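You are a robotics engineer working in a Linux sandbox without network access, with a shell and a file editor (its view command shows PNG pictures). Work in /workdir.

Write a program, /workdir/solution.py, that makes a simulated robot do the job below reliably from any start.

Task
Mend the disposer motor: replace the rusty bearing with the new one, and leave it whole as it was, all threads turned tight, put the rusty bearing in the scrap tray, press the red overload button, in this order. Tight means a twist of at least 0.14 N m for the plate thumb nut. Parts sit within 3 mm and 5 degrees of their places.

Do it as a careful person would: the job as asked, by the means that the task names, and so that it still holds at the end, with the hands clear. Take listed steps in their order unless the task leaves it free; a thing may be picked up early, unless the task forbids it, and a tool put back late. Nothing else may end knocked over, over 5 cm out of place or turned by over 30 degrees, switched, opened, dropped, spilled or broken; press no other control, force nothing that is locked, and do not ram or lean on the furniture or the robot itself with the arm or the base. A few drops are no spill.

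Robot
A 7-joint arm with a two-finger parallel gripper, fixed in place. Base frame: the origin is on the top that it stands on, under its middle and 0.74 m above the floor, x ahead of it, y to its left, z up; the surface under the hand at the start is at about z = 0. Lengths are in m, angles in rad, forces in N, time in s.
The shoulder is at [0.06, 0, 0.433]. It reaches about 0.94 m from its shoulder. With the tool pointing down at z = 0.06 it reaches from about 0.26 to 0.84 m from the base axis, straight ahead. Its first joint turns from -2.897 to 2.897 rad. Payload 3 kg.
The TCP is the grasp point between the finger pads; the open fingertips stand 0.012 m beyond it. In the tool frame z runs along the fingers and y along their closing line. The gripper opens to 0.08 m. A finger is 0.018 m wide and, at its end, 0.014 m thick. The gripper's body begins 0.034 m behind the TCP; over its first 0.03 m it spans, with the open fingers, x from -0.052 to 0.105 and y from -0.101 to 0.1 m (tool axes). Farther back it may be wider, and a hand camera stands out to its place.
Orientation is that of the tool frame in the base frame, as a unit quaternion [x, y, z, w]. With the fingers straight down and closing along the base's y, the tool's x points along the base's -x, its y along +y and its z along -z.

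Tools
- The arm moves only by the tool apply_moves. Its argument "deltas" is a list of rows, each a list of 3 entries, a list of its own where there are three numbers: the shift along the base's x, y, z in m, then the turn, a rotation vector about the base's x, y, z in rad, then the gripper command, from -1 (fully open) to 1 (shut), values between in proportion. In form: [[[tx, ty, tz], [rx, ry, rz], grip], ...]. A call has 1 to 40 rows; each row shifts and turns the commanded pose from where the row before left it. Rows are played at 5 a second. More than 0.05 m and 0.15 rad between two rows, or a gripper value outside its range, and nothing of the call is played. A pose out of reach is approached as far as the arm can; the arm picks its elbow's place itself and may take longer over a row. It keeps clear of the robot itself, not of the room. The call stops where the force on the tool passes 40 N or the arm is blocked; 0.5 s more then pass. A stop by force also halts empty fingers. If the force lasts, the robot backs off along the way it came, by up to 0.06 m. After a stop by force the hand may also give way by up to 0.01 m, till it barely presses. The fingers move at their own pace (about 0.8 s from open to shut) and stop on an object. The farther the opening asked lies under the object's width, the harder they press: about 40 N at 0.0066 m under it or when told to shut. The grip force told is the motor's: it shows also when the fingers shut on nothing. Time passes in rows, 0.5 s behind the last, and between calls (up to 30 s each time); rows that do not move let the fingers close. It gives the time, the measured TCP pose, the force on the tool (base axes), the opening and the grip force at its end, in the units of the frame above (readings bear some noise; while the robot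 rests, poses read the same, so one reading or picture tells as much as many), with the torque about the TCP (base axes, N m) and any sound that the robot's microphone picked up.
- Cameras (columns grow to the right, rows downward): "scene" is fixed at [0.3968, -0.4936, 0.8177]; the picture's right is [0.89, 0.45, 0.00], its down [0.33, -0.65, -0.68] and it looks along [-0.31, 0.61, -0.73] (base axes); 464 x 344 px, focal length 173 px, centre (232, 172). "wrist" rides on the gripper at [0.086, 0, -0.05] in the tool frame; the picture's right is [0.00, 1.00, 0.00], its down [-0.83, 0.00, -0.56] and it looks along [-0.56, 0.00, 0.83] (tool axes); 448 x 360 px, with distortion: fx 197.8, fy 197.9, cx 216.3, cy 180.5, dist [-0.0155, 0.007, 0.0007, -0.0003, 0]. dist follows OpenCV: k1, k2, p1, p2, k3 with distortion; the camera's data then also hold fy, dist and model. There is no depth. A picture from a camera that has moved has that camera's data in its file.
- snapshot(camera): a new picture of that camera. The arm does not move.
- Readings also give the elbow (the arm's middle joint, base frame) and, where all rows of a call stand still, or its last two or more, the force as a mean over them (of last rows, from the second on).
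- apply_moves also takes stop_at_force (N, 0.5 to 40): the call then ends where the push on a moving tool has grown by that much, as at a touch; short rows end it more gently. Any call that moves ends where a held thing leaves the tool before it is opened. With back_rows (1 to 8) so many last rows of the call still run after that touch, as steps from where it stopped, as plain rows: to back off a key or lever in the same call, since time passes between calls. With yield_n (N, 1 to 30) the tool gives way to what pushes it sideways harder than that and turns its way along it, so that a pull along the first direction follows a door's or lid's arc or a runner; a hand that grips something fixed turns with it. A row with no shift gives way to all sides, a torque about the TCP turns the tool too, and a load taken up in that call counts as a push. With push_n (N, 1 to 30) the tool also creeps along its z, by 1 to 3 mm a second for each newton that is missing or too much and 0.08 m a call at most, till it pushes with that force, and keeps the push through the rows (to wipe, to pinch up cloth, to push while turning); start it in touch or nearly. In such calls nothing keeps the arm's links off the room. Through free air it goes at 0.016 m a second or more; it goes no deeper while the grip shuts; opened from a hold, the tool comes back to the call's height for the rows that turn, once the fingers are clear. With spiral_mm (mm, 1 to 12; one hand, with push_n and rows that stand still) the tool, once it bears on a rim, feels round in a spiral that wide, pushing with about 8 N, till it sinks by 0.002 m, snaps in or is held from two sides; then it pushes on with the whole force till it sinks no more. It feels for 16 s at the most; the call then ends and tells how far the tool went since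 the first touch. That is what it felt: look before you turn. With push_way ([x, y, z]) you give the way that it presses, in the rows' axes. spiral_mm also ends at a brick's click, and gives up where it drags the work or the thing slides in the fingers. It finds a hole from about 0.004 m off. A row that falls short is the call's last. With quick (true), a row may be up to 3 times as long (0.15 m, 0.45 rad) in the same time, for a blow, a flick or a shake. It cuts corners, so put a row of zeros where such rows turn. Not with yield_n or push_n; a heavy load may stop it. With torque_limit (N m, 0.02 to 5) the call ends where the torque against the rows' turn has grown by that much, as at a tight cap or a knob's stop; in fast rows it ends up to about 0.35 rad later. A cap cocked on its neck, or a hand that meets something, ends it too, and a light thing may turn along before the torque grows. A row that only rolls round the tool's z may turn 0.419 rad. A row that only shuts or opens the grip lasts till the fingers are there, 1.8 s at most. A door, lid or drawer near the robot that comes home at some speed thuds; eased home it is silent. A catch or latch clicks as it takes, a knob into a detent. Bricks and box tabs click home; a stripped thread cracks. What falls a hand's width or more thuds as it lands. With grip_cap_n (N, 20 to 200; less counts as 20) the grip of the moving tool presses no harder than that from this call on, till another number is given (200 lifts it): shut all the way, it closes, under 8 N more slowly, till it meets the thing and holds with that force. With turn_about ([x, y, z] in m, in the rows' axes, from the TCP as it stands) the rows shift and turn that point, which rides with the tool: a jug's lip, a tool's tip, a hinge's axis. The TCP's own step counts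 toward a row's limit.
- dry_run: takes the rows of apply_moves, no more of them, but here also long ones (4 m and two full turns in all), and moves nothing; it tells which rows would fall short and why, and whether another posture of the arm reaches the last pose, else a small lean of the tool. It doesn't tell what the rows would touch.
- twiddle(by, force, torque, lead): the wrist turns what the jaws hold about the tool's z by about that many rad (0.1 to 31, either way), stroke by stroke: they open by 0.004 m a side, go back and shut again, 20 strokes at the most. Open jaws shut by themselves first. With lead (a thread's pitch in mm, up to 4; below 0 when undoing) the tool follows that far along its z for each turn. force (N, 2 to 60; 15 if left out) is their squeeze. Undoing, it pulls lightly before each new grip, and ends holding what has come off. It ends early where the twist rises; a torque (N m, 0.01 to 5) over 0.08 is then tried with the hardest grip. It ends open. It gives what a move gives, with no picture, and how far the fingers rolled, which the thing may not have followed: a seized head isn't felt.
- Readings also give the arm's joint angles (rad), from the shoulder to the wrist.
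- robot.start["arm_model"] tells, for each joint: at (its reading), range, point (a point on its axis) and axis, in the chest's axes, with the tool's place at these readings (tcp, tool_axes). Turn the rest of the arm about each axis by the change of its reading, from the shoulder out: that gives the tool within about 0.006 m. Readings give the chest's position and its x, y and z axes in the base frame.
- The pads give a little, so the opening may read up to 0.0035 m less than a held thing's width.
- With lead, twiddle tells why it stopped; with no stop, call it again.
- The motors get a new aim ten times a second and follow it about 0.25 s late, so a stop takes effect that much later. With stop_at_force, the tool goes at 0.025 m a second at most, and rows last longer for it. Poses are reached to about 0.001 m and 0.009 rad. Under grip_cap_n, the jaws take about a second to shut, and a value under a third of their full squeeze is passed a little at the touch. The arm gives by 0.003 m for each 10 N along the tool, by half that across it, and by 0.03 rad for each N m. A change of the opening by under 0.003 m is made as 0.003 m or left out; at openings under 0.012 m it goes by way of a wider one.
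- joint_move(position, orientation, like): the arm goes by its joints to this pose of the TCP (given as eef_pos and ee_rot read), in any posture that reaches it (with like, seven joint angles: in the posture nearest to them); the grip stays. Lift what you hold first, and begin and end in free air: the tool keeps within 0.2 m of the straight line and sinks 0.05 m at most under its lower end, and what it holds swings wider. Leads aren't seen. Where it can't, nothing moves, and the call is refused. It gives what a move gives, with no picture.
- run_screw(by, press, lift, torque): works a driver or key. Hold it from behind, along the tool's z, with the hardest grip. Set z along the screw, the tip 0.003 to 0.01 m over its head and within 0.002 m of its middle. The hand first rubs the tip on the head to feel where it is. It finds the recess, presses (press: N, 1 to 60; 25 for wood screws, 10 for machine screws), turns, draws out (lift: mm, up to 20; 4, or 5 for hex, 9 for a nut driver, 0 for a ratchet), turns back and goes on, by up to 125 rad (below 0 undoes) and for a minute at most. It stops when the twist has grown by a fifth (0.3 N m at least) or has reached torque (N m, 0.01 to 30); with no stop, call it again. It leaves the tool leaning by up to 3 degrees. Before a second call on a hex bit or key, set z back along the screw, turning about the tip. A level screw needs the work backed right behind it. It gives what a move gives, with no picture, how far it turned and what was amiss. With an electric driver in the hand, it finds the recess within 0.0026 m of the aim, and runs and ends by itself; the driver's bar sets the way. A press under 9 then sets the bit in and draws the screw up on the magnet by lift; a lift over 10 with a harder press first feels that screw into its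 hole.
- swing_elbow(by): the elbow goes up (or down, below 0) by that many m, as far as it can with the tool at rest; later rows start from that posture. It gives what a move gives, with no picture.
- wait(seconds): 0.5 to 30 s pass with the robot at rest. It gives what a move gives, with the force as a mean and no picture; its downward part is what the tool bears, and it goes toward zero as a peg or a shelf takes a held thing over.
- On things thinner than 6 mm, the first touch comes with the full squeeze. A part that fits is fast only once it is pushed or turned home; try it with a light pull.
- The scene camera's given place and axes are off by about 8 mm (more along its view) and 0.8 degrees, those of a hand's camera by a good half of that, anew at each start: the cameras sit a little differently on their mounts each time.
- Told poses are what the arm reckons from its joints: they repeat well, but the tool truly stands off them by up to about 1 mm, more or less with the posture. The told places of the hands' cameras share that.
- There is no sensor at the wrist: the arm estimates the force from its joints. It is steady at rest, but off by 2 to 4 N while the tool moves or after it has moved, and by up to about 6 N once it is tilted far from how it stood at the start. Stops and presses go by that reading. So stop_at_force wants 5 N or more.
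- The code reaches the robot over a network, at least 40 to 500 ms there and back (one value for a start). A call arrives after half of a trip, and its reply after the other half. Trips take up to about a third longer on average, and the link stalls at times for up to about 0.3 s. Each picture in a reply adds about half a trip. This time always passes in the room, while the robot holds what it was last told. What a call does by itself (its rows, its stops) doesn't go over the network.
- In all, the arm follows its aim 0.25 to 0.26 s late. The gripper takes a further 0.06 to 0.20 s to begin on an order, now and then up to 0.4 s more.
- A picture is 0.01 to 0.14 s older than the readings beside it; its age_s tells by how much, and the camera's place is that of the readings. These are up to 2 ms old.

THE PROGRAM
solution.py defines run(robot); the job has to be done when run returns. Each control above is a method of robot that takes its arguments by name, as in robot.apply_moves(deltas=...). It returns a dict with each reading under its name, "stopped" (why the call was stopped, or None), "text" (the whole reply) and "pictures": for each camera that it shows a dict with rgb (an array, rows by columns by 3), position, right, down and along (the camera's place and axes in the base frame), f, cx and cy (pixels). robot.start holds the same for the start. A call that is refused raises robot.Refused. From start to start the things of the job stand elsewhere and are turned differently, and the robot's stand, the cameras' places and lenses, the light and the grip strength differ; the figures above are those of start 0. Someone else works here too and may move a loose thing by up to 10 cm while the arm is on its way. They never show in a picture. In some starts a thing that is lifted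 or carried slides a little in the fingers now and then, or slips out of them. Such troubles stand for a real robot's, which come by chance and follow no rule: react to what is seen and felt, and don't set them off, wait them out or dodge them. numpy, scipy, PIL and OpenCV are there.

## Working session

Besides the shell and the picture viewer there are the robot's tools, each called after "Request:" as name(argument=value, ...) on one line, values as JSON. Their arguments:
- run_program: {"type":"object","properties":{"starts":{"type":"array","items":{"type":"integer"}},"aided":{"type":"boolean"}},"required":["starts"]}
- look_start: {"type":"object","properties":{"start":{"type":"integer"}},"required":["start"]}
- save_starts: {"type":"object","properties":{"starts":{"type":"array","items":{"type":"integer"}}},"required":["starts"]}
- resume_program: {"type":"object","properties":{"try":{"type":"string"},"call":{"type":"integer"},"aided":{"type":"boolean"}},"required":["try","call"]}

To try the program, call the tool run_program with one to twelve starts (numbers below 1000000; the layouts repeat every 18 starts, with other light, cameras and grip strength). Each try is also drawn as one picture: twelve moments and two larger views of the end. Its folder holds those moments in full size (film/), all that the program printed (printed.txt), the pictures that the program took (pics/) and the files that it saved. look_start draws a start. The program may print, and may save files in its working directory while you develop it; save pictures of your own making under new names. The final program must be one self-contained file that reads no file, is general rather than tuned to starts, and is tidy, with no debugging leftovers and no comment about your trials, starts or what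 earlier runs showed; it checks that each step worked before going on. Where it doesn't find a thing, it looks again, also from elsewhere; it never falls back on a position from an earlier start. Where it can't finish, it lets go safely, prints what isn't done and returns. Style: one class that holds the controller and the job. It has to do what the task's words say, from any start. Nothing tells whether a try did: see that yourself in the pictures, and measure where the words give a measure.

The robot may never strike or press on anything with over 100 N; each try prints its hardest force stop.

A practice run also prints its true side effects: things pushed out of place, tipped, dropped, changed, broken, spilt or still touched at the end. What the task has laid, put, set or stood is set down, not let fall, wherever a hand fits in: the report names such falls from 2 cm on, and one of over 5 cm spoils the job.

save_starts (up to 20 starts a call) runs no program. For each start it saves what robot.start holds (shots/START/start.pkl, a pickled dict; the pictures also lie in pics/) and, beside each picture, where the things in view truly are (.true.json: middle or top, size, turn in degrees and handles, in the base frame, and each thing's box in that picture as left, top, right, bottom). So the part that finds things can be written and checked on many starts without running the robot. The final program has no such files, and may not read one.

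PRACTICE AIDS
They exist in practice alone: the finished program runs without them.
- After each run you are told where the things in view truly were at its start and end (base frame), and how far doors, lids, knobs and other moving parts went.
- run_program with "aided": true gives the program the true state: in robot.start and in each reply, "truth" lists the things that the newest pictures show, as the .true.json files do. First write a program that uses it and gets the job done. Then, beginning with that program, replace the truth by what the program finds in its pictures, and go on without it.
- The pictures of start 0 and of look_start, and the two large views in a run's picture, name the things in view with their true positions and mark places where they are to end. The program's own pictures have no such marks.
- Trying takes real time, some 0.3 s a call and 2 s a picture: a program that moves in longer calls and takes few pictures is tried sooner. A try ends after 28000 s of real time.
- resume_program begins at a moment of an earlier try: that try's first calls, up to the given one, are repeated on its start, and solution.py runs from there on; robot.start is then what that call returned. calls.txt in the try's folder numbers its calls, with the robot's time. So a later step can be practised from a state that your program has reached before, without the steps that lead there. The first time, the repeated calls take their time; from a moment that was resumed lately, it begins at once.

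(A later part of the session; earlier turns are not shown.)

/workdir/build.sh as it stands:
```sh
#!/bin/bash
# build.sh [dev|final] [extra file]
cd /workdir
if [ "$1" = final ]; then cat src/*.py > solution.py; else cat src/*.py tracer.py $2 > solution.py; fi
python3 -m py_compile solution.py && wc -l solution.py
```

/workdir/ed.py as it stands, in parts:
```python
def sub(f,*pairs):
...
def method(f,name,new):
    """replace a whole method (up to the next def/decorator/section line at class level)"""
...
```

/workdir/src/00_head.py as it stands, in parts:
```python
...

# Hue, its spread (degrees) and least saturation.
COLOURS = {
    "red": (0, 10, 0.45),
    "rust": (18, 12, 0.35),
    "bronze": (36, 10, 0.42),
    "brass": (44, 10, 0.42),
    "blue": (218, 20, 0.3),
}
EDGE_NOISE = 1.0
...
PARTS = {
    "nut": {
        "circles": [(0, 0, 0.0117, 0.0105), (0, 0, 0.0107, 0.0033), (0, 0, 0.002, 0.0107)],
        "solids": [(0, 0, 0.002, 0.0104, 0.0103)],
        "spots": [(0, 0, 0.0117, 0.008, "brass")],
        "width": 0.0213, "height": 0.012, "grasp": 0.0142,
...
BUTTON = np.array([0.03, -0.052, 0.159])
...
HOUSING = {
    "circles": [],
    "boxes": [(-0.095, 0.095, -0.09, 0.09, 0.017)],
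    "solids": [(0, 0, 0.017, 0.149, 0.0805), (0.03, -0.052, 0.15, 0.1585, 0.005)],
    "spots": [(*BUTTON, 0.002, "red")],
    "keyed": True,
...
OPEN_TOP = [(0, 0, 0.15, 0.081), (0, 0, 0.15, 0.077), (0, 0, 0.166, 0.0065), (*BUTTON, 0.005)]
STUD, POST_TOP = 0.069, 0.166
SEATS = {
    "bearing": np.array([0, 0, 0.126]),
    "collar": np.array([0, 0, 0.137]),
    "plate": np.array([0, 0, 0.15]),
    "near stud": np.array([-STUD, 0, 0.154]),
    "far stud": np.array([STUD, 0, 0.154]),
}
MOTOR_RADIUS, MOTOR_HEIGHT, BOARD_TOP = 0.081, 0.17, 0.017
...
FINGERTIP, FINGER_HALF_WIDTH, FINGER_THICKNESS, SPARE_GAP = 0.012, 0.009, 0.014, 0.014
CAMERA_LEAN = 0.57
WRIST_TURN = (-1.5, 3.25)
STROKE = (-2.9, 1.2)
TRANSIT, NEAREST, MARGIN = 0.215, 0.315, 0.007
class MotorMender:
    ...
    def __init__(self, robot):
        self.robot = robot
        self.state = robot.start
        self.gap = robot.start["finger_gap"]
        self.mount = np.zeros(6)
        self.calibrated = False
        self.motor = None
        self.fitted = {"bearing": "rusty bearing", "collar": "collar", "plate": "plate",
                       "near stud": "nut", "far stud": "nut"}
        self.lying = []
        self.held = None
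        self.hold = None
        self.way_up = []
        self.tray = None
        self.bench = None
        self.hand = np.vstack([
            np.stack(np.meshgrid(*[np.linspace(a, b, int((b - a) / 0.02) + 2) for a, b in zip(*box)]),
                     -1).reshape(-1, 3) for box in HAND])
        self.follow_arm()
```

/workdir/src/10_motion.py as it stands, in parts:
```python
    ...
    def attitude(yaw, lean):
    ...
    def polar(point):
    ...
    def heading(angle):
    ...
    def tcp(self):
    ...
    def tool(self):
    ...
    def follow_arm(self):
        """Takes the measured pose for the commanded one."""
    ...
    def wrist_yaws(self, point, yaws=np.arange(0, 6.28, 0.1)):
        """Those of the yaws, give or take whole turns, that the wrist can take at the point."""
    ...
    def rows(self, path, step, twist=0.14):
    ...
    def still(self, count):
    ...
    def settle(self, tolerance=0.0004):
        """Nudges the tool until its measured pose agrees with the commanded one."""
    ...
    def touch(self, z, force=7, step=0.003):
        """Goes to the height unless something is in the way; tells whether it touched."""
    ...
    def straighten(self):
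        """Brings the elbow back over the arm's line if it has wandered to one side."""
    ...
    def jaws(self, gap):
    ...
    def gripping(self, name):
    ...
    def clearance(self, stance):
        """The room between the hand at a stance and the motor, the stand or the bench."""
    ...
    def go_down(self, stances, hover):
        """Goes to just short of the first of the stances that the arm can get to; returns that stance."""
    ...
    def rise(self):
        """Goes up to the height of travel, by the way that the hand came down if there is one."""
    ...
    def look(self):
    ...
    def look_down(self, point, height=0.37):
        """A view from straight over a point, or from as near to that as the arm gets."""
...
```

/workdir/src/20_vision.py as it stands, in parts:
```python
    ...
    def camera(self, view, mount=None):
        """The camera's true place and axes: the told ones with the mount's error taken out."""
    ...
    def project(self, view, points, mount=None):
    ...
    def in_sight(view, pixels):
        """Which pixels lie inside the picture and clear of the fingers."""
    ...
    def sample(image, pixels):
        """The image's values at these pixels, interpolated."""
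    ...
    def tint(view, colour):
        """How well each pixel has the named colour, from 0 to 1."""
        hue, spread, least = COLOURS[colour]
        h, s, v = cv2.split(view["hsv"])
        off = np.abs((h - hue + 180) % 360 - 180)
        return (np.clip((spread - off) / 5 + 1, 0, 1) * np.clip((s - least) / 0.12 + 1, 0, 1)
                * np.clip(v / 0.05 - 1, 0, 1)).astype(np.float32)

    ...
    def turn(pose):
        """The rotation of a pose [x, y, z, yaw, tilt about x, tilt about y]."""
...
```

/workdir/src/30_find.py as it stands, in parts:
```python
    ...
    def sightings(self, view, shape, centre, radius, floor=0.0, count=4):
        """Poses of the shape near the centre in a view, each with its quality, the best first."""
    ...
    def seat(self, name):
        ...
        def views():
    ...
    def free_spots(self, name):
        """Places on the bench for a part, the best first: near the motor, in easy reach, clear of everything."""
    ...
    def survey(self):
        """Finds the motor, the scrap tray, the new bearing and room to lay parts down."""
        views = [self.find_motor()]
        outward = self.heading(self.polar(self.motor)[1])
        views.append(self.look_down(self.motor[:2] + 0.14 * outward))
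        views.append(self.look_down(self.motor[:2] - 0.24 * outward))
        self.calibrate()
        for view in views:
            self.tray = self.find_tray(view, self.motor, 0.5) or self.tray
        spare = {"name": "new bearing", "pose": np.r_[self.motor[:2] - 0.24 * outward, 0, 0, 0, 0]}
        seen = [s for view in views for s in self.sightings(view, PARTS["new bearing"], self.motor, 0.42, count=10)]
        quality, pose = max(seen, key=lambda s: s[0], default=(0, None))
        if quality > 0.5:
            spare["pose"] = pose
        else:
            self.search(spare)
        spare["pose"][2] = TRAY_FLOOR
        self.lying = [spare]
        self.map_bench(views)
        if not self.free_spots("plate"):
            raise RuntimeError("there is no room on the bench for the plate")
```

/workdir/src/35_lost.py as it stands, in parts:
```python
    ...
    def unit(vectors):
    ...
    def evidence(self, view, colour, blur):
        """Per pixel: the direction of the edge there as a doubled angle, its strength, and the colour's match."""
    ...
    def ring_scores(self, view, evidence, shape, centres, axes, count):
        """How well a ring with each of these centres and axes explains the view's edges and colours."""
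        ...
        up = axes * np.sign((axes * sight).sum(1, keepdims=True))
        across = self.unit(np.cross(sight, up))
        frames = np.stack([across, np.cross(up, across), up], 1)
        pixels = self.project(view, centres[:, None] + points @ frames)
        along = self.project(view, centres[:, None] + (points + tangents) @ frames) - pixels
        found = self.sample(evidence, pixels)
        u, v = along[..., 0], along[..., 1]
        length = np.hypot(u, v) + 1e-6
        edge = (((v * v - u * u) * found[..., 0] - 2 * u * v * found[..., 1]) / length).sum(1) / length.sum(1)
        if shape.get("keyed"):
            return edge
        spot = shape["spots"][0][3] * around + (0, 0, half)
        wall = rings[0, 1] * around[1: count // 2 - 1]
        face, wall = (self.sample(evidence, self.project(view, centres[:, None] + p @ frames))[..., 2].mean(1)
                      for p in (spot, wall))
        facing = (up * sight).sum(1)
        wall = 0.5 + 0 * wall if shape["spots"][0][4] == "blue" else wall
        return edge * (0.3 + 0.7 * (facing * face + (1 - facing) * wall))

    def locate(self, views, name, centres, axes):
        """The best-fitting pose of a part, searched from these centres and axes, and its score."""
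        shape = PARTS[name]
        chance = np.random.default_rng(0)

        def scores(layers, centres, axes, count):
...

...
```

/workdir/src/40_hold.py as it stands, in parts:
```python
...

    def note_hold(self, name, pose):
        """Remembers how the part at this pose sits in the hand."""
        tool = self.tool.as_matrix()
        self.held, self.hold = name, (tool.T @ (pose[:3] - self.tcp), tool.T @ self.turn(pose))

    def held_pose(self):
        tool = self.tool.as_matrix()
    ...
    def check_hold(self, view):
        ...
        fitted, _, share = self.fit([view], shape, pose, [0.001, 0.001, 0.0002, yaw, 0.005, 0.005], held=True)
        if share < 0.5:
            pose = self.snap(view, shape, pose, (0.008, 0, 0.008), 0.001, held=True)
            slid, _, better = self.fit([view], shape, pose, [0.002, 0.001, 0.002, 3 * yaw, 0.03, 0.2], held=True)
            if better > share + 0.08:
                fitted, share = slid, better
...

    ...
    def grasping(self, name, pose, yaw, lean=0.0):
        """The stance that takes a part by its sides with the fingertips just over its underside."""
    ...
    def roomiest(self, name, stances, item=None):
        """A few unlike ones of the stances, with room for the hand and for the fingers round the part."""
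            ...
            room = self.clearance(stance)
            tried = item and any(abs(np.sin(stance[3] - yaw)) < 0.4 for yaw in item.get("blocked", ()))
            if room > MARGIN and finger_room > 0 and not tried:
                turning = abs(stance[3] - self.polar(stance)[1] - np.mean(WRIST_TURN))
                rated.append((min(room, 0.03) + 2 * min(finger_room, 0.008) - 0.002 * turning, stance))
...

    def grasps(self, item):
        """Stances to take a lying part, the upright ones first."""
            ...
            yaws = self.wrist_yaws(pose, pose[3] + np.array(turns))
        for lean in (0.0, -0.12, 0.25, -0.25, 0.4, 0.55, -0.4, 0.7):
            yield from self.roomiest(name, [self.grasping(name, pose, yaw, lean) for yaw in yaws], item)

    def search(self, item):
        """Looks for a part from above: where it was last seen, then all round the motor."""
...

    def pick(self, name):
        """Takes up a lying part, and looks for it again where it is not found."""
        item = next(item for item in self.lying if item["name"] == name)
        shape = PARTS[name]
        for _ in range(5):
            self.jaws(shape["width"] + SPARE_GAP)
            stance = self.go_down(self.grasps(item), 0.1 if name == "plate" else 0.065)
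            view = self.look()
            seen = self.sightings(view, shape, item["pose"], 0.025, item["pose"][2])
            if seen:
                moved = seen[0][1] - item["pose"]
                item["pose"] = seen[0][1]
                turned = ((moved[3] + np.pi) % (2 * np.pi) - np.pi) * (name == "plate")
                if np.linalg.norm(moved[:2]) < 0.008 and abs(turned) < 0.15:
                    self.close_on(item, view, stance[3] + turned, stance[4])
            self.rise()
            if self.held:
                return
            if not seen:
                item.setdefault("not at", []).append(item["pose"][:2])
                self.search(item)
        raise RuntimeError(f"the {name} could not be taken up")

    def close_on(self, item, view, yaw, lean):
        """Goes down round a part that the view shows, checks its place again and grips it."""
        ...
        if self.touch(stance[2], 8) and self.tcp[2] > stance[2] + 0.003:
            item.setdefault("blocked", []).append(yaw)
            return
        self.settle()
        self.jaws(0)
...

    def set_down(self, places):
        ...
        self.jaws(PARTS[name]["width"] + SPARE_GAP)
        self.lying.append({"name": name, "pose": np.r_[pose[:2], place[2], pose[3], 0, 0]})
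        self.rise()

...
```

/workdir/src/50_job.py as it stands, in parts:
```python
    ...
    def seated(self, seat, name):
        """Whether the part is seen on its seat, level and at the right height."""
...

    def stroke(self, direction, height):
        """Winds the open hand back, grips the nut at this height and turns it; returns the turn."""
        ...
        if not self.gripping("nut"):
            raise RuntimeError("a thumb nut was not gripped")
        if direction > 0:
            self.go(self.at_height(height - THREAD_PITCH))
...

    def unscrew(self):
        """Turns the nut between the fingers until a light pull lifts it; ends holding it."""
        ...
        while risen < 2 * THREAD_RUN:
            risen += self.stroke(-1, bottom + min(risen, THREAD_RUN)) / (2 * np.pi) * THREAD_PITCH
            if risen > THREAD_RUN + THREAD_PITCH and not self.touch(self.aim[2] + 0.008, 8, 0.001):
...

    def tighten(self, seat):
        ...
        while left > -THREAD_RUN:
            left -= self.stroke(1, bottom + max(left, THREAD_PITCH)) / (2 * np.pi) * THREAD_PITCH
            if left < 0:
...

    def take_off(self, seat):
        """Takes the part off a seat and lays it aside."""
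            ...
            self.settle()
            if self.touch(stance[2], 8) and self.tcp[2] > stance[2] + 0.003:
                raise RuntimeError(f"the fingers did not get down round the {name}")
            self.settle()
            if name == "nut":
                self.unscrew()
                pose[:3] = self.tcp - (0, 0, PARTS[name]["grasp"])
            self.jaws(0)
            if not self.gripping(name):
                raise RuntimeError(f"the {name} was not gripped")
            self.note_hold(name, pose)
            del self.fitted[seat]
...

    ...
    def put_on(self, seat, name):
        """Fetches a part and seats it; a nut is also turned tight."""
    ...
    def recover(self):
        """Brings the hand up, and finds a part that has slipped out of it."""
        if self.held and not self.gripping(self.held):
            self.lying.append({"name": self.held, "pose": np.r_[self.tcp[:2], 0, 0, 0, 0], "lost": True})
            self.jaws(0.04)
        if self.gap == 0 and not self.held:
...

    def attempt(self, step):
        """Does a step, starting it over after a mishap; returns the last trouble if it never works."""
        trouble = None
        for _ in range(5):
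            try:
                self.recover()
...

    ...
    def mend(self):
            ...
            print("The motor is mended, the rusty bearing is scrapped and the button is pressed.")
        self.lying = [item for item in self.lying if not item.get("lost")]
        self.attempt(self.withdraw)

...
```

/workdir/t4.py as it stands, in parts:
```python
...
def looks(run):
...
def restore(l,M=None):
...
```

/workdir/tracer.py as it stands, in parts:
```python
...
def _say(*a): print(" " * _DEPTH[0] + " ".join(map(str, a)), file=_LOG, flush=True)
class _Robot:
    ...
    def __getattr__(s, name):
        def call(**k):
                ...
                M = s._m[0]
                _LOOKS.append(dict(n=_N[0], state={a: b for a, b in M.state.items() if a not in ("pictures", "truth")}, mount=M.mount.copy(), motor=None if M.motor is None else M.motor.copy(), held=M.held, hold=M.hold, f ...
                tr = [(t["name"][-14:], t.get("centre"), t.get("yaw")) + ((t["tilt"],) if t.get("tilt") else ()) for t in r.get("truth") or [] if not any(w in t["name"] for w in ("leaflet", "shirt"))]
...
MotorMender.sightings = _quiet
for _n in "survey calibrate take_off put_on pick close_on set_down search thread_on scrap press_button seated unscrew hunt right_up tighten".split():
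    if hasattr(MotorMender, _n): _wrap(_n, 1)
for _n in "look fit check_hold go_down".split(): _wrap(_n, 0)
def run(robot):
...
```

View /tmp/a.png

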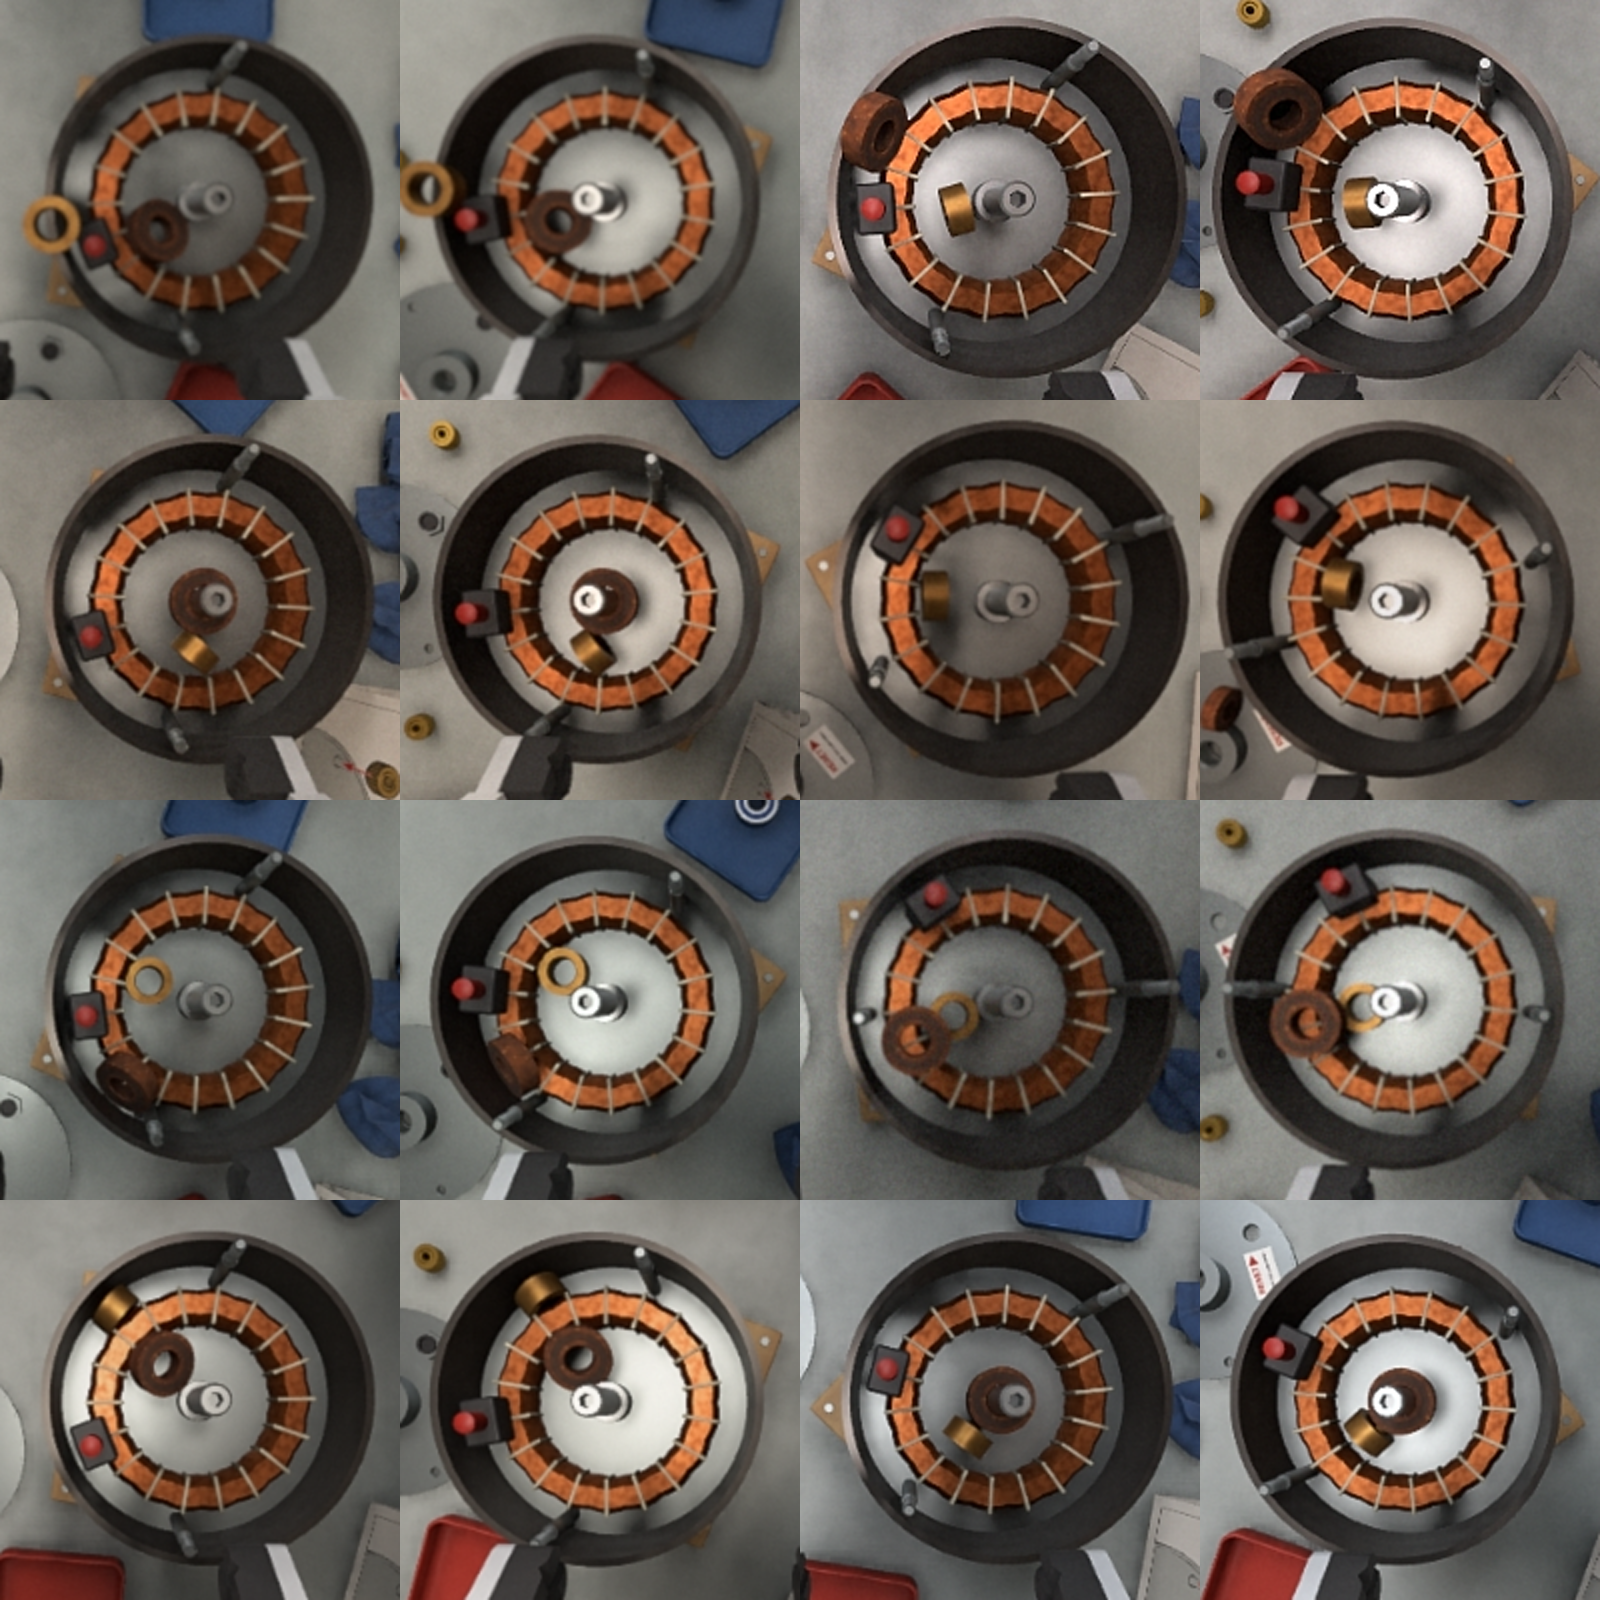

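```bash
cd /workdir; cp -r src src_v20; cat > p1.py <<'E'
from ed import *
sub('src/00_head.py',
('''STUD, POST_TOP = 0.069, 0.166
''','''STUD, POST_TOP = 0.069, 0.166
# The open motor's top as rings (x, y, inner radius, outer radius, height).
RELIEF = [(0, 0, -1, 0.081, 0.112), (0, 0, -1, 0.011, 0.126), (0, 0, -1, 0.007, POST_TOP),
          (0, 0, 0.04, 0.056, 0.1305), (0, 0, 0.077, 0.081, 0.15),
          (-STUD, 0, -1, 0.004, POST_TOP), (STUD, 0, -1, 0.004, POST_TOP),
          (*BUTTON[:2], -1, 0.012, 0.149), (*BUTTON[:2], -1, 0.005, BUTTON[2])]
'''))
s=open('src/35_lost.py').read()
i=s.index('    def locate(')
s=s[:i]+'''    def relief(self, points, margin):
        """The height of the bench, the board or the motor under the points; a margin widens what stands up."""
        local = (points[..., :2] - self.motor[:2]) @ self.turn(self.motor)[:2, :2]
        over = (np.abs(local) < np.add(HOUSING["boxes"][0][1:4:2], margin)).all(-1)
        rings = RELIEF + [(*SEATS[seat][:2], -1, c[3], SEATS[seat][2] + c[2]) for seat, name in self.fitted.items()
                          for c in PARTS[name]["circles"] if c[:2] == (0, 0)]
        local, tops = local[over], np.full(over.sum(), BOARD_TOP)
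        for x, y, inner, outer, top in rings:
            radius = np.hypot(local[:, 0] - x, local[:, 1] - y)
            tops = np.maximum(tops, top * ((radius > inner - margin) & (radius < outer + margin)))
        heights = np.zeros(over.shape)
        heights[over] = tops
        return heights

    def resting(self, shape, places, axes, margin):
        """How high the centre of a part with this axis lies when it is lowered onto each place."""
        radius, half = shape["circles"][0][3], shape["height"] / 2
        around = self.heading(np.arange(12) * np.pi / 6).T
        points = np.vstack([np.column_stack([r * around, np.full(12, z)])
                            for r, z in ((radius, -half), (0.65 * radius, -half), (radius, half))])
        if shape.get("keyed"):
            points = points[:24]
        up = axes * np.where(axes[:, 2:] < 0, -1, 1)
        across = self.unit(np.cross(up, (1e-4, 0, 1)))
        offsets = points @ np.stack([across, np.cross(up, across), up], 1)
        return (self.relief(places[:, None, :2] + offsets[..., :2], margin) - offsets[..., 2]).max(1)

    def guesses(self, views, layers, shape, place, radius):
        """Centres and axes with which a part may have come to rest round the place."""
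        ticks = np.arange(-radius, radius, 0.004)
        places = np.stack(np.meshgrid(ticks, ticks), -1).reshape(-1, 2)
        places = place + places[np.linalg.norm(places, axis=1) < radius]
        upright = np.tile((0.0, 0.0, 1.0), (len(places), 1))
        centres = np.column_stack([places, self.resting(shape, places, upright, -0.0025)])
        promise = 0
        for view, layer in zip(views, layers):
            if shape.get("keyed"):
                promise += self.ring_scores(view, cv2.GaussianBlur(layer, (0, 0), 2), shape, centres, upright, 24)
            else:
                promise += self.sample(cv2.GaussianBlur(layer[..., 2], (0, 0), 6), self.project(view, centres))
        tilts = (0, 0.13, 0.3, 0.7) if shape.get("keyed") else (0, 0.5, 1.0, 1.5)
        axes = [np.r_[np.sin(tilt) * self.heading(2 * np.pi * k / count), np.cos(tilt)]
                for tilt, count in zip(tilts, (1, 7, 12, 13)) for k in range(count)]
        places = places[np.argsort(-promise)[:700]]
        places, axes = np.repeat(places, len(axes), 0), np.tile(axes, (len(places), 1))
        low, high = (self.resting(shape, places, axes, margin) for margin in (-0.0025, 0.0015))
        levels = [(low + k * 0.007, low > -1) for k in range(3)] + [(high, high > low + 0.018)]
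        return (np.vstack([np.column_stack([places, z])[kept] for z, kept in levels]),
                np.vstack([axes[kept] for _, kept in levels]))

    def locate(self, views, item, place, radius):
        """The score, centre and axis of the pose round the place that fits the part best in all views."""
        shape = PARTS[item["name"]]
        others = [(other["name"], other["pose"][:3]) for other in self.lying if other is not item]
        others += [(name, self.seat(seat)) for seat, name in self.fitted.items()]
        doubts = [(spot + (0, 0, 0.006), 0.0) for name, spot in others if (name == "plate") == (item["name"] == "plate")]
        doubts += [(spot, 0.8) for spot, _ in item["misses"]]

        def scores(layers, centres, axes, count):
            blocks = [slice(k, k + 4000) for k in range(0, len(centres), 4000)]
            score = np.mean([np.concatenate([self.ring_scores(view, layer, shape, centres[b], axes[b], count)
                                             for b in blocks]) for view, layer in zip(views, layers)], 0)
            for spot, trust in doubts:
                score[np.linalg.norm(centres - spot, axis=1) < 0.012] *= trust
            return score

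        def likely(centres, axes):
            low, high = (self.resting(shape, centres, axes, margin) for margin in (-0.0025, 0.0015))
            return 1 - 60 * np.maximum(low - centres[:, 2] - 0.002, 0) - 8 * np.maximum(centres[:, 2] - high - 0.002, 0)

        coarse, fine = ([self.evidence(view, shape["spots"][0][4], blur) for view in views] for blur in (1.3, 0.6))
        centres, axes = self.guesses(views, coarse, shape, place, radius)
        count = 24 if shape.get("keyed") else 12
        best = np.argsort(-scores(coarse, centres, axes, count))[:150]
        centres, axes = centres[best], axes[best]
        chance, tilting = np.random.default_rng(0), 0.0024 / shape["circles"][0][3]
        for spread, kept in ((1.0, 100), (0.7, 60), (0.5, 40), (0.35, 20), (0.25, 10), (0.15, 1)):
            noise = spread * chance.normal(size=(2, len(centres), 40, 3)) * (np.arange(40) > 0)[:, None]
            tried = centres[:, None] + 0.0015 * noise[0], self.unit(axes[:, None] + tilting * noise[1])
            flat = [values.reshape(-1, 3) for values in tried]
            score = (scores(coarse if spread > 0.6 else fine, *flat, 2 * count) * likely(*flat)).reshape(-1, 40)
            best = np.argsort(-score.max(1))[:kept]
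            centres, axes = (values[best, score[best].argmax(1)] for values in tried)
        return score.max(), centres[0], axes[0] * np.sign(axes[0, 2])

'''
open('src/35_lost.py','w').write(s)
E
python3 p1.py; ./build.sh final; cat > t8.py <<'E'
from t4 import *
import re
NM={'collar':'collar','rusty bearing':'rusty','plate':'end plate'}
if __name__=='__main__':
  for s in (1,3,7,8,10,15,17,6,4):
    run=f'019_start{s}'; L=looks(run); txt=open(f'runs/{run}/log.txt').read().split('\n')
    for idx,l in enumerate(txt):
        m=re.search(r'R drop (collar|rusty bearing|plate)',l)
        if not m or (sys.argv[1:] and m.group(1)[0] not in sys.argv[1]): continue
        name=m.group(1)
        ns=[int(re.search(r'#(\d+)',x).group(1)) for x in txt[idx:idx+8] if 'snap' in x][:2]
        V=[restore(L[n]) for n in ns]; M=V[0][0]; views=[v[1] for v in V]
        t=[t for n in ns for t in L[n]['truth'] if NM[name] in t['name']][-1]
        t0=time.time()
        sc,c1,a1=M.locate(views,{'name':name,'misses':[]},M.motor[:2],.1 if name!='plate' else .2)
        print(s,name,'%.1fs'%(time.time()-t0),'score %.2f'%sc,'err',((c1-t['centre'])*1000).round(),'tilt',round(np.degrees(np.arccos(a1[2]))),t.get('tilt'),'r %.3f z %.3f'%(np.linalg.norm(t['centre'][:2]-M.motor[:2]),t['centre'][2]),'rest',[(M.resting(PARTS[name],c1[None],a1[None],m)[0]-c1[2]).round(3).item() for m in (-.0025,.0015)],flush=True)
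E
python3 t8.py
```

```text
1380 solution.py
1 collar 3.8s score 0.82 err [-1. -0. -1.] tilt 7 0 r 0.078 z 0.156 rest [-0.035, 0.002]
1 rusty bearing 3.5s score 0.47 err [-0. -0.  2.] tilt 38 150 r 0.029 z 0.125 rest [0.002, 0.005]
1 plate 6.8s score 0.49 err [ 42. 166. 133.] tilt 1 8 r 0.171 z 0.021 rest [-0.013, 0.007]
3 collar 3.1s score 0.50 err [ 0. -1.  0.] tilt 87 84 r 0.022 z 0.125 rest [0.0, 0.024]
3 rusty bearing 2.9s score 0.68 err [ 1. -1. -0.] tilt 72 68 r 0.067 z 0.144 rest [-0.013, 0.008]
3 plate 6.6s score 0.43 err [ 25. 163. 130.] tilt 2 7 r 0.164 z 0.019 rest [-0.01, 0.012]
7 collar 3.0s score 0.54 err [-0.  1. -1.] tilt 89 90 r 0.028 z 0.125 rest [0.001, 0.02]
8 collar 3.2s score 0.54 err [-1. -0. -1.] tilt 89 90 r 0.033 z 0.125 rest [0.001, 0.019]
8 rusty bearing 3.1s score 0.41 err [-170.  111.  126.] tilt 73 90 r 0.185 z 0.021 rest [0.002, 0.002]
8 plate 6.3s score 0.56 err [-1. -0. -0.] tilt 0 0 r 0.020 z 0.176 rest [-0.017, -0.0]
10 collar 2.9s score 0.73 err [0. 0. 2.] tilt 7 0 r 0.030 z 0.118 rest [-0.0, 0.023]
10 rusty bearing 3.0s score 0.44 err [-90.  -5.  18.] tilt 74 128 r 0.059 z 0.129 rest [0.002, 0.002]
10 plate 6.2s score 0.55 err [ 1.  0. -1.] tilt 1 0 r 0.001 z 0.160 rest [-0.0, 0.002]
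15 collar 3.1s score 0.54 err [ 0. -1. -1.] tilt 90 90 r 0.025 z 0.125 rest [0.001, 0.001]
17 collar 3.1s score 0.57 err [ 1. -1. -0.] tilt 89 90 r 0.025 z 0.125 rest [0.0, 0.0]
6 collar 3.1s score 0.48 err [ 2. -1.  2.] tilt 53 133 r 0.032 z 0.125 rest [0.002, 0.007]
6 rusty bearing 2.8s score 0.54 err [ 2. -0. -0.] tilt 11 0 r 0.047 z 0.136 rest [0.002, 0.002]
6 plate 6.0s score 0.51 err [ 2. -0. -1.] tilt 1 0 r 0.005 z 0.176 rest [-0.017, 0.001]
4 collar 3.0s score 0.87 err [-1. -1. -1.] tilt 5 0 r 0.077 z 0.156 rest [-0.036, 0.002]
4 rusty bearing 2.8s score 0.52 err [-1. -2.  2.] tilt 41 30 r 0.028 z 0.125 rest [0.002, 0.008]
4 plate 5.9s score 0.54 err [-1. -1. -1.] tilt 1 0 r 0.006 z 0.176 rest [-0.016, -0.006]
```

```bash
cd /workdir; cat > p2.py <<'E'
from ed import *
sub('src/00_head.py',
('''# Hue, its spread (degrees) and least saturation.
COLOURS = {
    "red": (0, 10, 0.45),
    "rust": (18, 12, 0.35),
    "bronze": (36, 10, 0.42),
    "brass": (44, 10, 0.42),
    "blue": (218, 20, 0.3),
}''','''# Hue, its spread (degrees), and the least and the most saturation.
COLOURS = {
    "red": (0, 10, 0.45, 1),
    "rust": (18, 12, 0.35, 0.62),
    "bronze": (36, 10, 0.42, 1),
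    "brass": (44, 10, 0.42, 1),
    "blue": (218, 20, 0.3, 1),
}'''))
sub('src/20_vision.py',
('hue, spread, least = COLOURS[colour]','hue, spread, least, most = COLOURS[colour]'),
('np.clip((s - least) / 0.12 + 1, 0, 1)','np.clip(np.minimum(s - least, most - s) / 0.12 + 1, 0, 1)'))
sub('src/35_lost.py',
('''        edge = (((v * v - u * u) * found[..., 0] - 2 * u * v * found[..., 1]) / length).sum(1) / length.sum(1)
        if shape.get("keyed"):
            return edge
''','''        match = ((v * v - u * u) * found[..., 0] - 2 * u * v * found[..., 1]) / length ** 2
        if shape.get("keyed"):
            return match.mean(1)
        edge = (match * length).sum(1) / length.sum(1)
'''))
E
python3 p2.py; ./build.sh final; python3 t8.py rp
cat > t11.py <<'E'
from t4 import *
# saturation of the rusty bearing's top in all looks where it lies on the bench
for run in sorted(glob.glob('runs/018_*')):
    run=run[5:]; L=looks(run); o=[]
    for n,l in L.items():
        t=[t for t in l['truth'] or [] if 'rusty' in t['name']]
        if not t or l['held']=='rusty bearing' or not l['mount'].any(): continue
        c=np.array(t[0]['centre'])
        if c[2]>.1 and 'collar' in l['fitted']: continue
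        M,v,_=restore(l); a=np.linspace(0,6.28,24); P=M.project(v,c+np.c_[.013*np.cos(a),.013*np.sin(a),.0055+0*a])
        if M.in_sight(v,P).all() and np.linalg.norm(M.camera(v)[0]-c)<.4: o.append(np.median(M.sample(v['hsv'],P),0))
    print(run,' '.join('%d/%.2f/%.2f'%tuple(x) for x in o[:8]))
E
python3 t11.py
```

```text
1381 solution.py
1 rusty bearing 2.9s score 0.45 err [-0.  0.  2.] tilt 35 150 r 0.029 z 0.125 rest [-0.0, 0.005]
1 plate 5.7s score 0.56 err [-2.  0. -0.] tilt 8 8 r 0.171 z 0.021 rest [0.0, 0.0]
3 rusty bearing 2.9s score 0.65 err [ 1. -2. -0.] tilt 74 68 r 0.067 z 0.144 rest [-0.013, 0.008]
3 plate 5.9s score 0.42 err [ 1. -0.  0.] tilt 7 7 r 0.164 z 0.019 rest [0.001, 0.001]
8 rusty bearing 2.9s score 0.28 err [-115.   83.  127.] tilt 87 90 r 0.185 z 0.021 rest [-0.001, -0.0]
8 plate 6.0s score 0.57 err [-0. -1. -1.] tilt 1 0 r 0.020 z 0.176 rest [-0.015, 0.001]
10 rusty bearing 2.9s score 0.41 err [0. 0. 0.] tilt 55 128 r 0.059 z 0.129 rest [0.0, 0.004]
10 plate 5.8s score 0.59 err [ 0.  0. -1.] tilt 0 0 r 0.001 z 0.160 rest [-0.0, 0.001]
6 rusty bearing 3.0s score 0.52 err [ 2. -1. -0.] tilt 11 0 r 0.047 z 0.136 rest [0.002, 0.003]
6 plate 6.2s score 0.51 err [ 2. -1. -4.] tilt 1 0 r 0.005 z 0.176 rest [-0.014, 0.003]
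4 rusty bearing 3.0s score 0.50 err [-0. -1.  2.] tilt 39 30 r 0.028 z 0.125 rest [0.002, 0.008]
4 plate 6.0s score 0.59 err [-1. -1. -1.] tilt 1 0 r 0.006 z 0.176 rest [-0.015, -0.005]
018_start0 16/0.39/0.20 16/0.43/0.40 16/0.43/0.26 16/0.41/0.23 16/0.44/0.38 16/0.45/0.36 16/0.43/0.23 15/0.43/0.18
018_start1 
018_start10 
018_start11 17/0.42/0.15 17/0.48/0.29 17/0.49/0.26 17/0.49/0.27 17/0.49/0.27 17/0.49/0.26 17/0.49/0.26 17/0.49/0.25
018_start12 17/0.41/0.21 16/0.40/0.21 15/0.38/0.23 16/0.42/0.28 16/0.40/0.31 17/0.40/0.29 17/0.43/0.23 16/0.41/0.25
018_start13 17/0.41/0.16 16/0.48/0.25 16/0.47/0.24 15/0.44/0.30 16/0.44/0.32 15/0.43/0.18 15/0.38/0.22 16/0.46/0.31
018_start14 14/0.39/0.19 16/0.47/0.31 16/0.40/0.32 16/0.41/0.31 16/0.45/0.37 16/0.43/0.17 16/0.44/0.16 16/0.48/0.25
018_start16 16/0.44/0.22 17/0.45/0.27 17/0.48/0.18 17/0.46/0.19 17/0.44/0.15 17/0.48/0.24 17/0.47/0.25 17/0.45/0.30
018_start2 18/0.47/0.15 17/0.48/0.23 17/0.46/0.27 17/0.47/0.25 17/0.46/0.27 17/0.47/0.24 17/0.48/0.24 16/0.44/0.17
018_start4 16/0.40/0.17 15/0.42/0.18 15/0.41/0.18 15/0.44/0.16 16/0.44/0.18 16/0.48/0.14 16/0.48/0.20
018_start5 16/0.40/0.16 17/0.45/0.32 17/0.47/0.23 17/0.49/0.24 17/0.48/0.25 17/0.44/0.17 17/0.43/0.13 17/0.48/0.20
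018_start6 15/0.40/0.16 16/0.43/0.26 16/0.42/0.22 15/0.42/0.23 16/0.48/0.34 16/0.48/0.29 16/0.46/0.31 15/0.44/0.20
```

```bash
cd /workdir; cat > p3.py <<'E'
from ed import *
sub('src/00_head.py',('(18, 12, 0.35, 0.62)','(18, 12, 0.35, 0.58)'),
('CAMERA_LEAN = 0.57\n','CAMERA_LEAN = 0.57\nLEANS = (0.0, -0.12, 0.25, -0.25, 0.4, 0.55, -0.4, 0.7)\n'),
('        self.hold = None\n','        self.hold = None\n        self.askew = None\n'))
sub('src/10_motion.py',
('''        if self.held and not self.gripping(self.held):
            raise RuntimeError(f"the {self.held} slipped out of the fingers")
''','''        if self.held and ("left the tool" in (self.state["stopped"] or "") or self.state["finger_gap"] < 0.007):
            name, self.held = self.held, None
            self.note_lying(name, np.r_[self.tcp, 0, 0, 0], lost=True)
            raise RuntimeError(f"the {name} slipped out of the fingers")
'''))
sub('src/30_find.py',
('''        spare = {"name": "new bearing", "pose": np.r_[self.motor[:2] - 0.24 * outward, 0, 0, 0, 0]}
''','''        self.lying = []
        spare = self.note_lying("new bearing", np.r_[self.motor[:2] - 0.24 * outward, 0, 0, 0, 0])
'''),
('''        self.lying = [spare]
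''',''))
f='src/40_hold.py'
sub(f,('''    def note_hold(''','''    def note_lying(self, name, pose, lost=False):
        """Remembers a part that lies loose, and with it the places and yaws at which the hand has missed it."""
        self.lying.append({"name": name, "pose": pose, "lost": lost, "misses": []})
        return self.lying[-1]

    @staticmethod
    def missed_yaws(item):
        return [yaw for spot, yaw in item["misses"] if np.linalg.norm((spot - item["pose"][:3])[:2]) < 0.012]

    def miss(self, item, trouble):
        item["misses"].append((item["pose"][:3] + (0, 0, PARTS[item["name"]]["height"] / 2), self.aim[3]))
        item["lost"] = True
        raise RuntimeError(f"the {item['name']} {trouble}")

    def note_hold('''),
('''        self.held, self.hold = name, (tool.T @ (pose[:3] - self.tcp), tool.T @ self.turn(pose))
''','''        self.held, self.hold = name, (tool.T @ (pose[:3] - self.tcp), tool.T @ self.turn(pose))
        self.askew = None
'''),
('''            tried = item and any(abs(np.sin(stance[3] - yaw)) < 0.4 for yaw in item.get("blocked", ()))
            if room > MARGIN and finger_room > 0 and not tried:
''','''            if room > MARGIN and finger_room > 0:
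'''),
('for lean in (0.0, -0.12, 0.25, -0.25, 0.4, 0.55, -0.4, 0.7):','for lean in LEANS:'),
('''        self.lying.append({"name": name, "pose": np.r_[pose[:2], place[2], pose[3], 0, 0]})
''','''        self.note_lying(name, np.r_[pose[:2], place[2], pose[3], 0, 0])
'''))
method(f,'search','')
method(f,'pick','''
    def pick(self, name):
        """Takes up a part that lies flat."""
        item = next(item for item in self.lying if item["name"] == name)
        shape = PARTS[name]
        self.jaws(shape["width"] + SPARE_GAP)
        for _ in range(3):
            stance = self.go_down(self.grasps(item), 0.1 if name == "plate" else 0.065)
            view = self.look()
            seen = self.sightings(view, shape, item["pose"], 0.025, item["pose"][2])
            if not seen:
                break
            moved = seen[0][1] - item["pose"]
            item["pose"] = seen[0][1]
            turned = ((moved[3] + np.pi) % (2 * np.pi) - np.pi) * (name == "plate")
            if np.linalg.norm(moved[:2]) < 0.008 and abs(turned) < 0.15:
                self.close_on(item, view, stance[3] + turned, stance[4])
                self.rise()
                return
            self.rise()
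        self.miss(item, "is not seen where it lay")
''')
sub(f,('''        if share < 0.5:
            return
        item["pose"] = pose
''','''        if share < 0.5:
            self.miss(item, "does not lie flat")
        item["pose"] = pose
'''),
('''            item.setdefault("blocked", []).append(yaw)
            return
''','''            self.miss(item, "lies where the fingers do not get down")
'''),
('''            self.jaws(shape["width"] + SPARE_GAP)
            return
        self.lying =''','''            self.miss(item, "was not gripped")
        self.lying ='''))
open('src/45_rescue.py','w').write('''    # ------------------------------------------------------------------ getting a lost part back

    def search(self, item):
        """Looks for a part where it was last seen, on the motor and all round it; returns its centre and axis."""
        last, angle = item["pose"][:2], self.polar(self.motor)[1]
        places = [self.motor[:2] + 0.19 * self.heading(angle + k * np.pi / 3) for k in range(6)]
        places = sorted([self.motor[:2], *places], key=lambda place: np.linalg.norm(place - last))
        if np.linalg.norm(places[0] - last) > 0.05:
            places.insert(0, last)
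        self.jaws(0.08)
        found = []
        for place in places:
            height = TRANSIT if np.linalg.norm(place - self.motor[:2]) < 0.1 else 0.25
            views = [self.look_down(place + 0.05 * self.heading(angle + k * np.pi / 1.5), height) for k in (1, 0, 2)]
            found.append(self.locate(views, item, place, 0.17))
            if found[-1][0] > 0.5 - 0.05 * min(len(found) - 1, 2):
                break
        score, centre, axis = max(found, key=lambda result: result[0])
        if score < 0.25:
            raise RuntimeError(f"the {item['name']} was not found")
        item["pose"] = np.r_[centre - (0, 0, PARTS[item["name"]]["height"] / 2), 0, 0, 0]
        return centre, axis

    def rescue_grips(self, item, centre, axis):
        """Ways to get the fingers round a part that lies askew, the best first: fingertip place, yaw and gap."""
        radius, half = PARTS[item["name"]]["width"] / 2, PARTS[item["name"]]["height"] / 2
        finger = np.stack(np.meshgrid(np.linspace(-1, 1, 7) * FINGER_HALF_WIDTH,
                                      np.linspace(0, FINGER_THICKNESS, 6)), -1).reshape(-1, 2)
        palm = np.stack(np.meshgrid(np.linspace(-0.022, 0.022, 9), np.linspace(-0.1, 0.1, 41)), -1).reshape(-1, 2)
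        grips = []
        for yaw in self.wrist_yaws(centre):
            frame = np.array([self.heading(yaw), self.heading(yaw + np.pi / 2)])
            facing = abs(frame[1] @ axis[:2])
            span = 2 * (radius * np.sqrt(1 - facing ** 2) + half * facing)
            highest = centre[2] + (0.6 * radius if facing > 0.9 else half * axis[2] * (facing < 0.4))
            tried = sum(abs(np.sin(yaw - other)) < 0.4 for other in self.missed_yaws(item))
            for shift in (0, -0.003, 0.003, -0.006, 0.006):
                place = centre[:2] + shift * frame[0]
                for spare in (0.006, 0.009, SPARE_GAP):
                    fingers = finger + (0, (span + spare) / 2)
                    tip = max(centre[2] - 0.004, self.relief(place + palm @ frame, 0).max() - 0.045,
                              self.relief(place + np.vstack([fingers, -fingers]) @ frame, 0).max() + 0.001)
                    merit = (min(highest - tip, 0.006) + 0.2 * spare - 0.3 * abs(shift) - 0.004 * tried
                             - 0.012 * facing * np.sqrt(1 - facing ** 2) - 0.001 * facing)
                    grips.append((merit, np.r_[place, tip], yaw, span + spare))
        return [grip[1:] for grip in sorted(grips, key=lambda grip: -grip[0])]

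    def rescue(self, item, centre, axis):
        """Takes up a part that lies askew or on the motor."""
        name = item["name"]
        grips = []
        for grip in self.rescue_grips(item, centre, axis):
            if all(abs(grip[1] - other[1]) > 0.15 for other in grips):
                grips.append(grip)
        over_motor = centre[2] > 0.1
        lift = (0, 0, PARTS[name]["grasp"] - FINGERTIP)
        choices = [(self.grasping(name, tip - lift, yaw, lean), gap)
                   for some in (grips[:4], grips[4:12], grips[12:]) for lean in LEANS for tip, yaw, gap in some]
        starts = [np.r_[stance[:2], max(stance[2], (TRANSIT - 0.03) * over_motor), stance[3:]] for stance, _ in choices]
        start = self.go_down((start for start in starts if self.clearance(start) > MARGIN), 0.035)
        stance, gap = next(choice for choice, other in zip(choices, starts) if other is start)
        self.jaws(gap)
        self.settle()
        self.touch(stance[2], 8)
        self.jaws(0)
        width = self.state["finger_gap"]
        if width < 0.007 or self.touch(self.aim[2] + 0.03, 15):
            self.gap = min(gap, width + 0.02)
            self.play(self.still(3))
            self.miss(item, "could not be lifted")
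        self.lying = [other for other in self.lying if other is not item]
        self.held, self.askew = name, self.tool.inv().apply(axis)
        self.rise()

    def lay_flat(self):
        """Lets a rescued part down onto the bench, leaning so that it comes to lie on its face."""
        name = self.held
        lean = max(np.linspace(-0.4, 0.7, 12),
                   key=lambda lean: abs(self.attitude(0, lean).apply(self.askew)[2]) - 0.01 * abs(lean))
        height = 0.03 + PARTS[name]["circles"][0][3] * np.hypot(*self.attitude(0, lean).apply(self.askew)[:2])
        self.go_down((stance for spot in self.free_spots(name) for stance in self.roomiest(
            name, [np.r_[spot, height, yaw, lean] for yaw in self.wrist_yaws(spot)])), 0.01)
        self.touch(0.0)
        self.jaws(self.state["finger_gap"] + SPARE_GAP)
        self.note_lying(name, np.r_[self.tcp, 0, 0, 0], lost=True)
        self.rise()

    def recover(self):
        """Brings the hand up, and sees to it that a lost part lies flat on the bench at a known place."""
        if self.gap == 0 and not self.held:
            self.jaws(self.state["finger_gap"] + SPARE_GAP)
        self.rise()
        self.straighten()
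        for _ in range(5):
            if self.held and self.askew is not None:
                self.lay_flat()
            item = next((item for item in self.lying if item["lost"]), None)
            if not item:
                return
            centre, axis = self.search(item)
            tilt = 0.07 if item["name"] == "plate" else 0.3
            if item["pose"][2] < 0.025 and axis[2] > np.cos(tilt) and not self.missed_yaws(item):
                item["lost"] = False
            else:
                self.rescue(item, centre, axis)
        raise RuntimeError("a part does not come to lie flat")

''')
f='src/50_job.py'
method(f,'recover','')
sub(f,('for _ in range(5):\n            try:','for _ in range(8):\n            try:'),
('if not item.get("lost")]','if not item["lost"]]'),
('''            if self.touch(stance[2], 8) and self.tcp[2] > stance[2] + 0.003:
                raise RuntimeError(f"the fingers did not get down round the {name}")
''','''            if self.touch(stance[2], 8) and self.tcp[2] > stance[2] + 0.003:
                self.doubt(seat)
'''),
('''            if not self.gripping(name):
                raise RuntimeError(f"the {name} was not gripped")
            self.note_hold''','''            if not self.gripping(name):
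                self.doubt(seat)
            self.note_hold'''),
('''    def stroke(self, direction, height):''','''    def doubt(self, seat):
        """After a failed grip at a seat: takes the part for lost unless it is seen there."""
        name = self.fitted[seat]
        self.jaws(PARTS[name]["width"] + SPARE_GAP)
        self.rise()
        if not self.seated(seat, name):
            del self.fitted[seat]
            self.note_lying(name, np.r_[self.seat(seat), 0, 0, 0], lost=True)
        raise RuntimeError(f"the {name} was not gripped on its seat")

    def stroke(self, seat, direction, height):'''),
('''            raise RuntimeError("a thumb nut was not gripped")
''','''            self.doubt(seat)
'''),
('def unscrew(self):','def unscrew(self, seat):'),('self.stroke(-1,','self.stroke(seat, -1,'),('self.stroke(1,','self.stroke(seat, 1,'),('self.unscrew()','self.unscrew(seat)'))
sub('tracer.py',('hunt right_up tighten','rescue lay_flat doubt tighten'),('"look fit check_hold go_down"','"look fit check_hold go_down locate"'),
('lying=[dict(i) for i in M.lying]','lying=[dict(i, misses=list(i["misses"])) for i in M.lying]'))
E
python3 p3.py
cat > e7.py <<'E'
def experiment(M):
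    """The parts taken off and put on without threading; practice drops at random points of the carries."""
    rng=np.random.default_rng(int(abs(M.state['eef_pos'][0])*1e5)+SEED)
    play=M.play; armed=[None]
    def dropping(rows,**o):
        if M.held and armed[0] is not None and not o and M.askew is None:
            P=M.tcp+np.cumsum([r[0] for r in rows],0); r=np.linalg.norm(P[:,:2]-M.motor[:2],axis=1)
            ok=np.where((P[:,2]>.2)&(r>armed[0][0])&(r<armed[0][1]))[0]
            if len(ok):
                k=rng.choice(ok); name=M.held; armed[0]=None
                play(rows[:k+1]); M.follow_arm()
                M.robot.apply_moves(deltas=[[[0,0,0],[0,0,0],-1]]*4)
                _say('R drop',name,round(r[k],3))
                return play(M.still(6))
        return play(rows,**o)
    M.play=dropping
    M.attempt(M.survey)
    def arm(): armed[0]=[(.0,.08),(.0,.08),(.02,.08),(.08,.14),(.1,.3)][rng.integers(5)]
    def do(label,f):
        t=M.attempt(f); _say('R step',label,t); print(label,t,end='; ')
        return t
    for s in ('near stud','far stud','plate','collar','bearing'):
        if s!='far stud': arm()
        if do(s,lambda:M.take_off(s)): return
        if do('rec',lambda:None): return
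    for s,n in (('bearing','new bearing'),('collar','collar'),('plate','plate')):
        arm()
        if do(n,lambda:M.put_on(s,n)): return
SEED=0
E
./build.sh dev e7.py; grep -n "left the tool" -r runs/018_start13/log.txt | head -1 | cut -c1-50; python3 - <<'E'
import re
s=open('/workdir/runs/018_start13/log.txt').read()
print([m for m in re.findall(r'stopped[^\n]*',s) if 'left' in m][:1])
E
grep -n '"stopped"' src/*.py
```

```text
1580 solution.py
195:  #166 apply t=375 n=27  p=[0.4128 -0.0465 0.2
['stopped in row 24: the held thing left the tool; the commanded pose is now the measured one']
src/10_motion.py:67:            if self.state["stopped"] or "out of reach" in self.state["text"]:
src/10_motion.py:72:        if self.held and ("left the tool" in (self.state["stopped"] or "") or self.state["finger_gap"] < 0.007):
src/50_job.py:72:                proofs = proofs + 1 if "torque asked" in (self.state["stopped"] or "") else 0
```

```bash
cd /workdir; python3 - <<'E'
from ed import *
sub('src/10_motion.py',('"left the tool" in (self.state["stopped"] or "")','"left the tool" in self.state["text"]'))
E
./build.sh dev e7.py
```

```text
1580 solution.py
```

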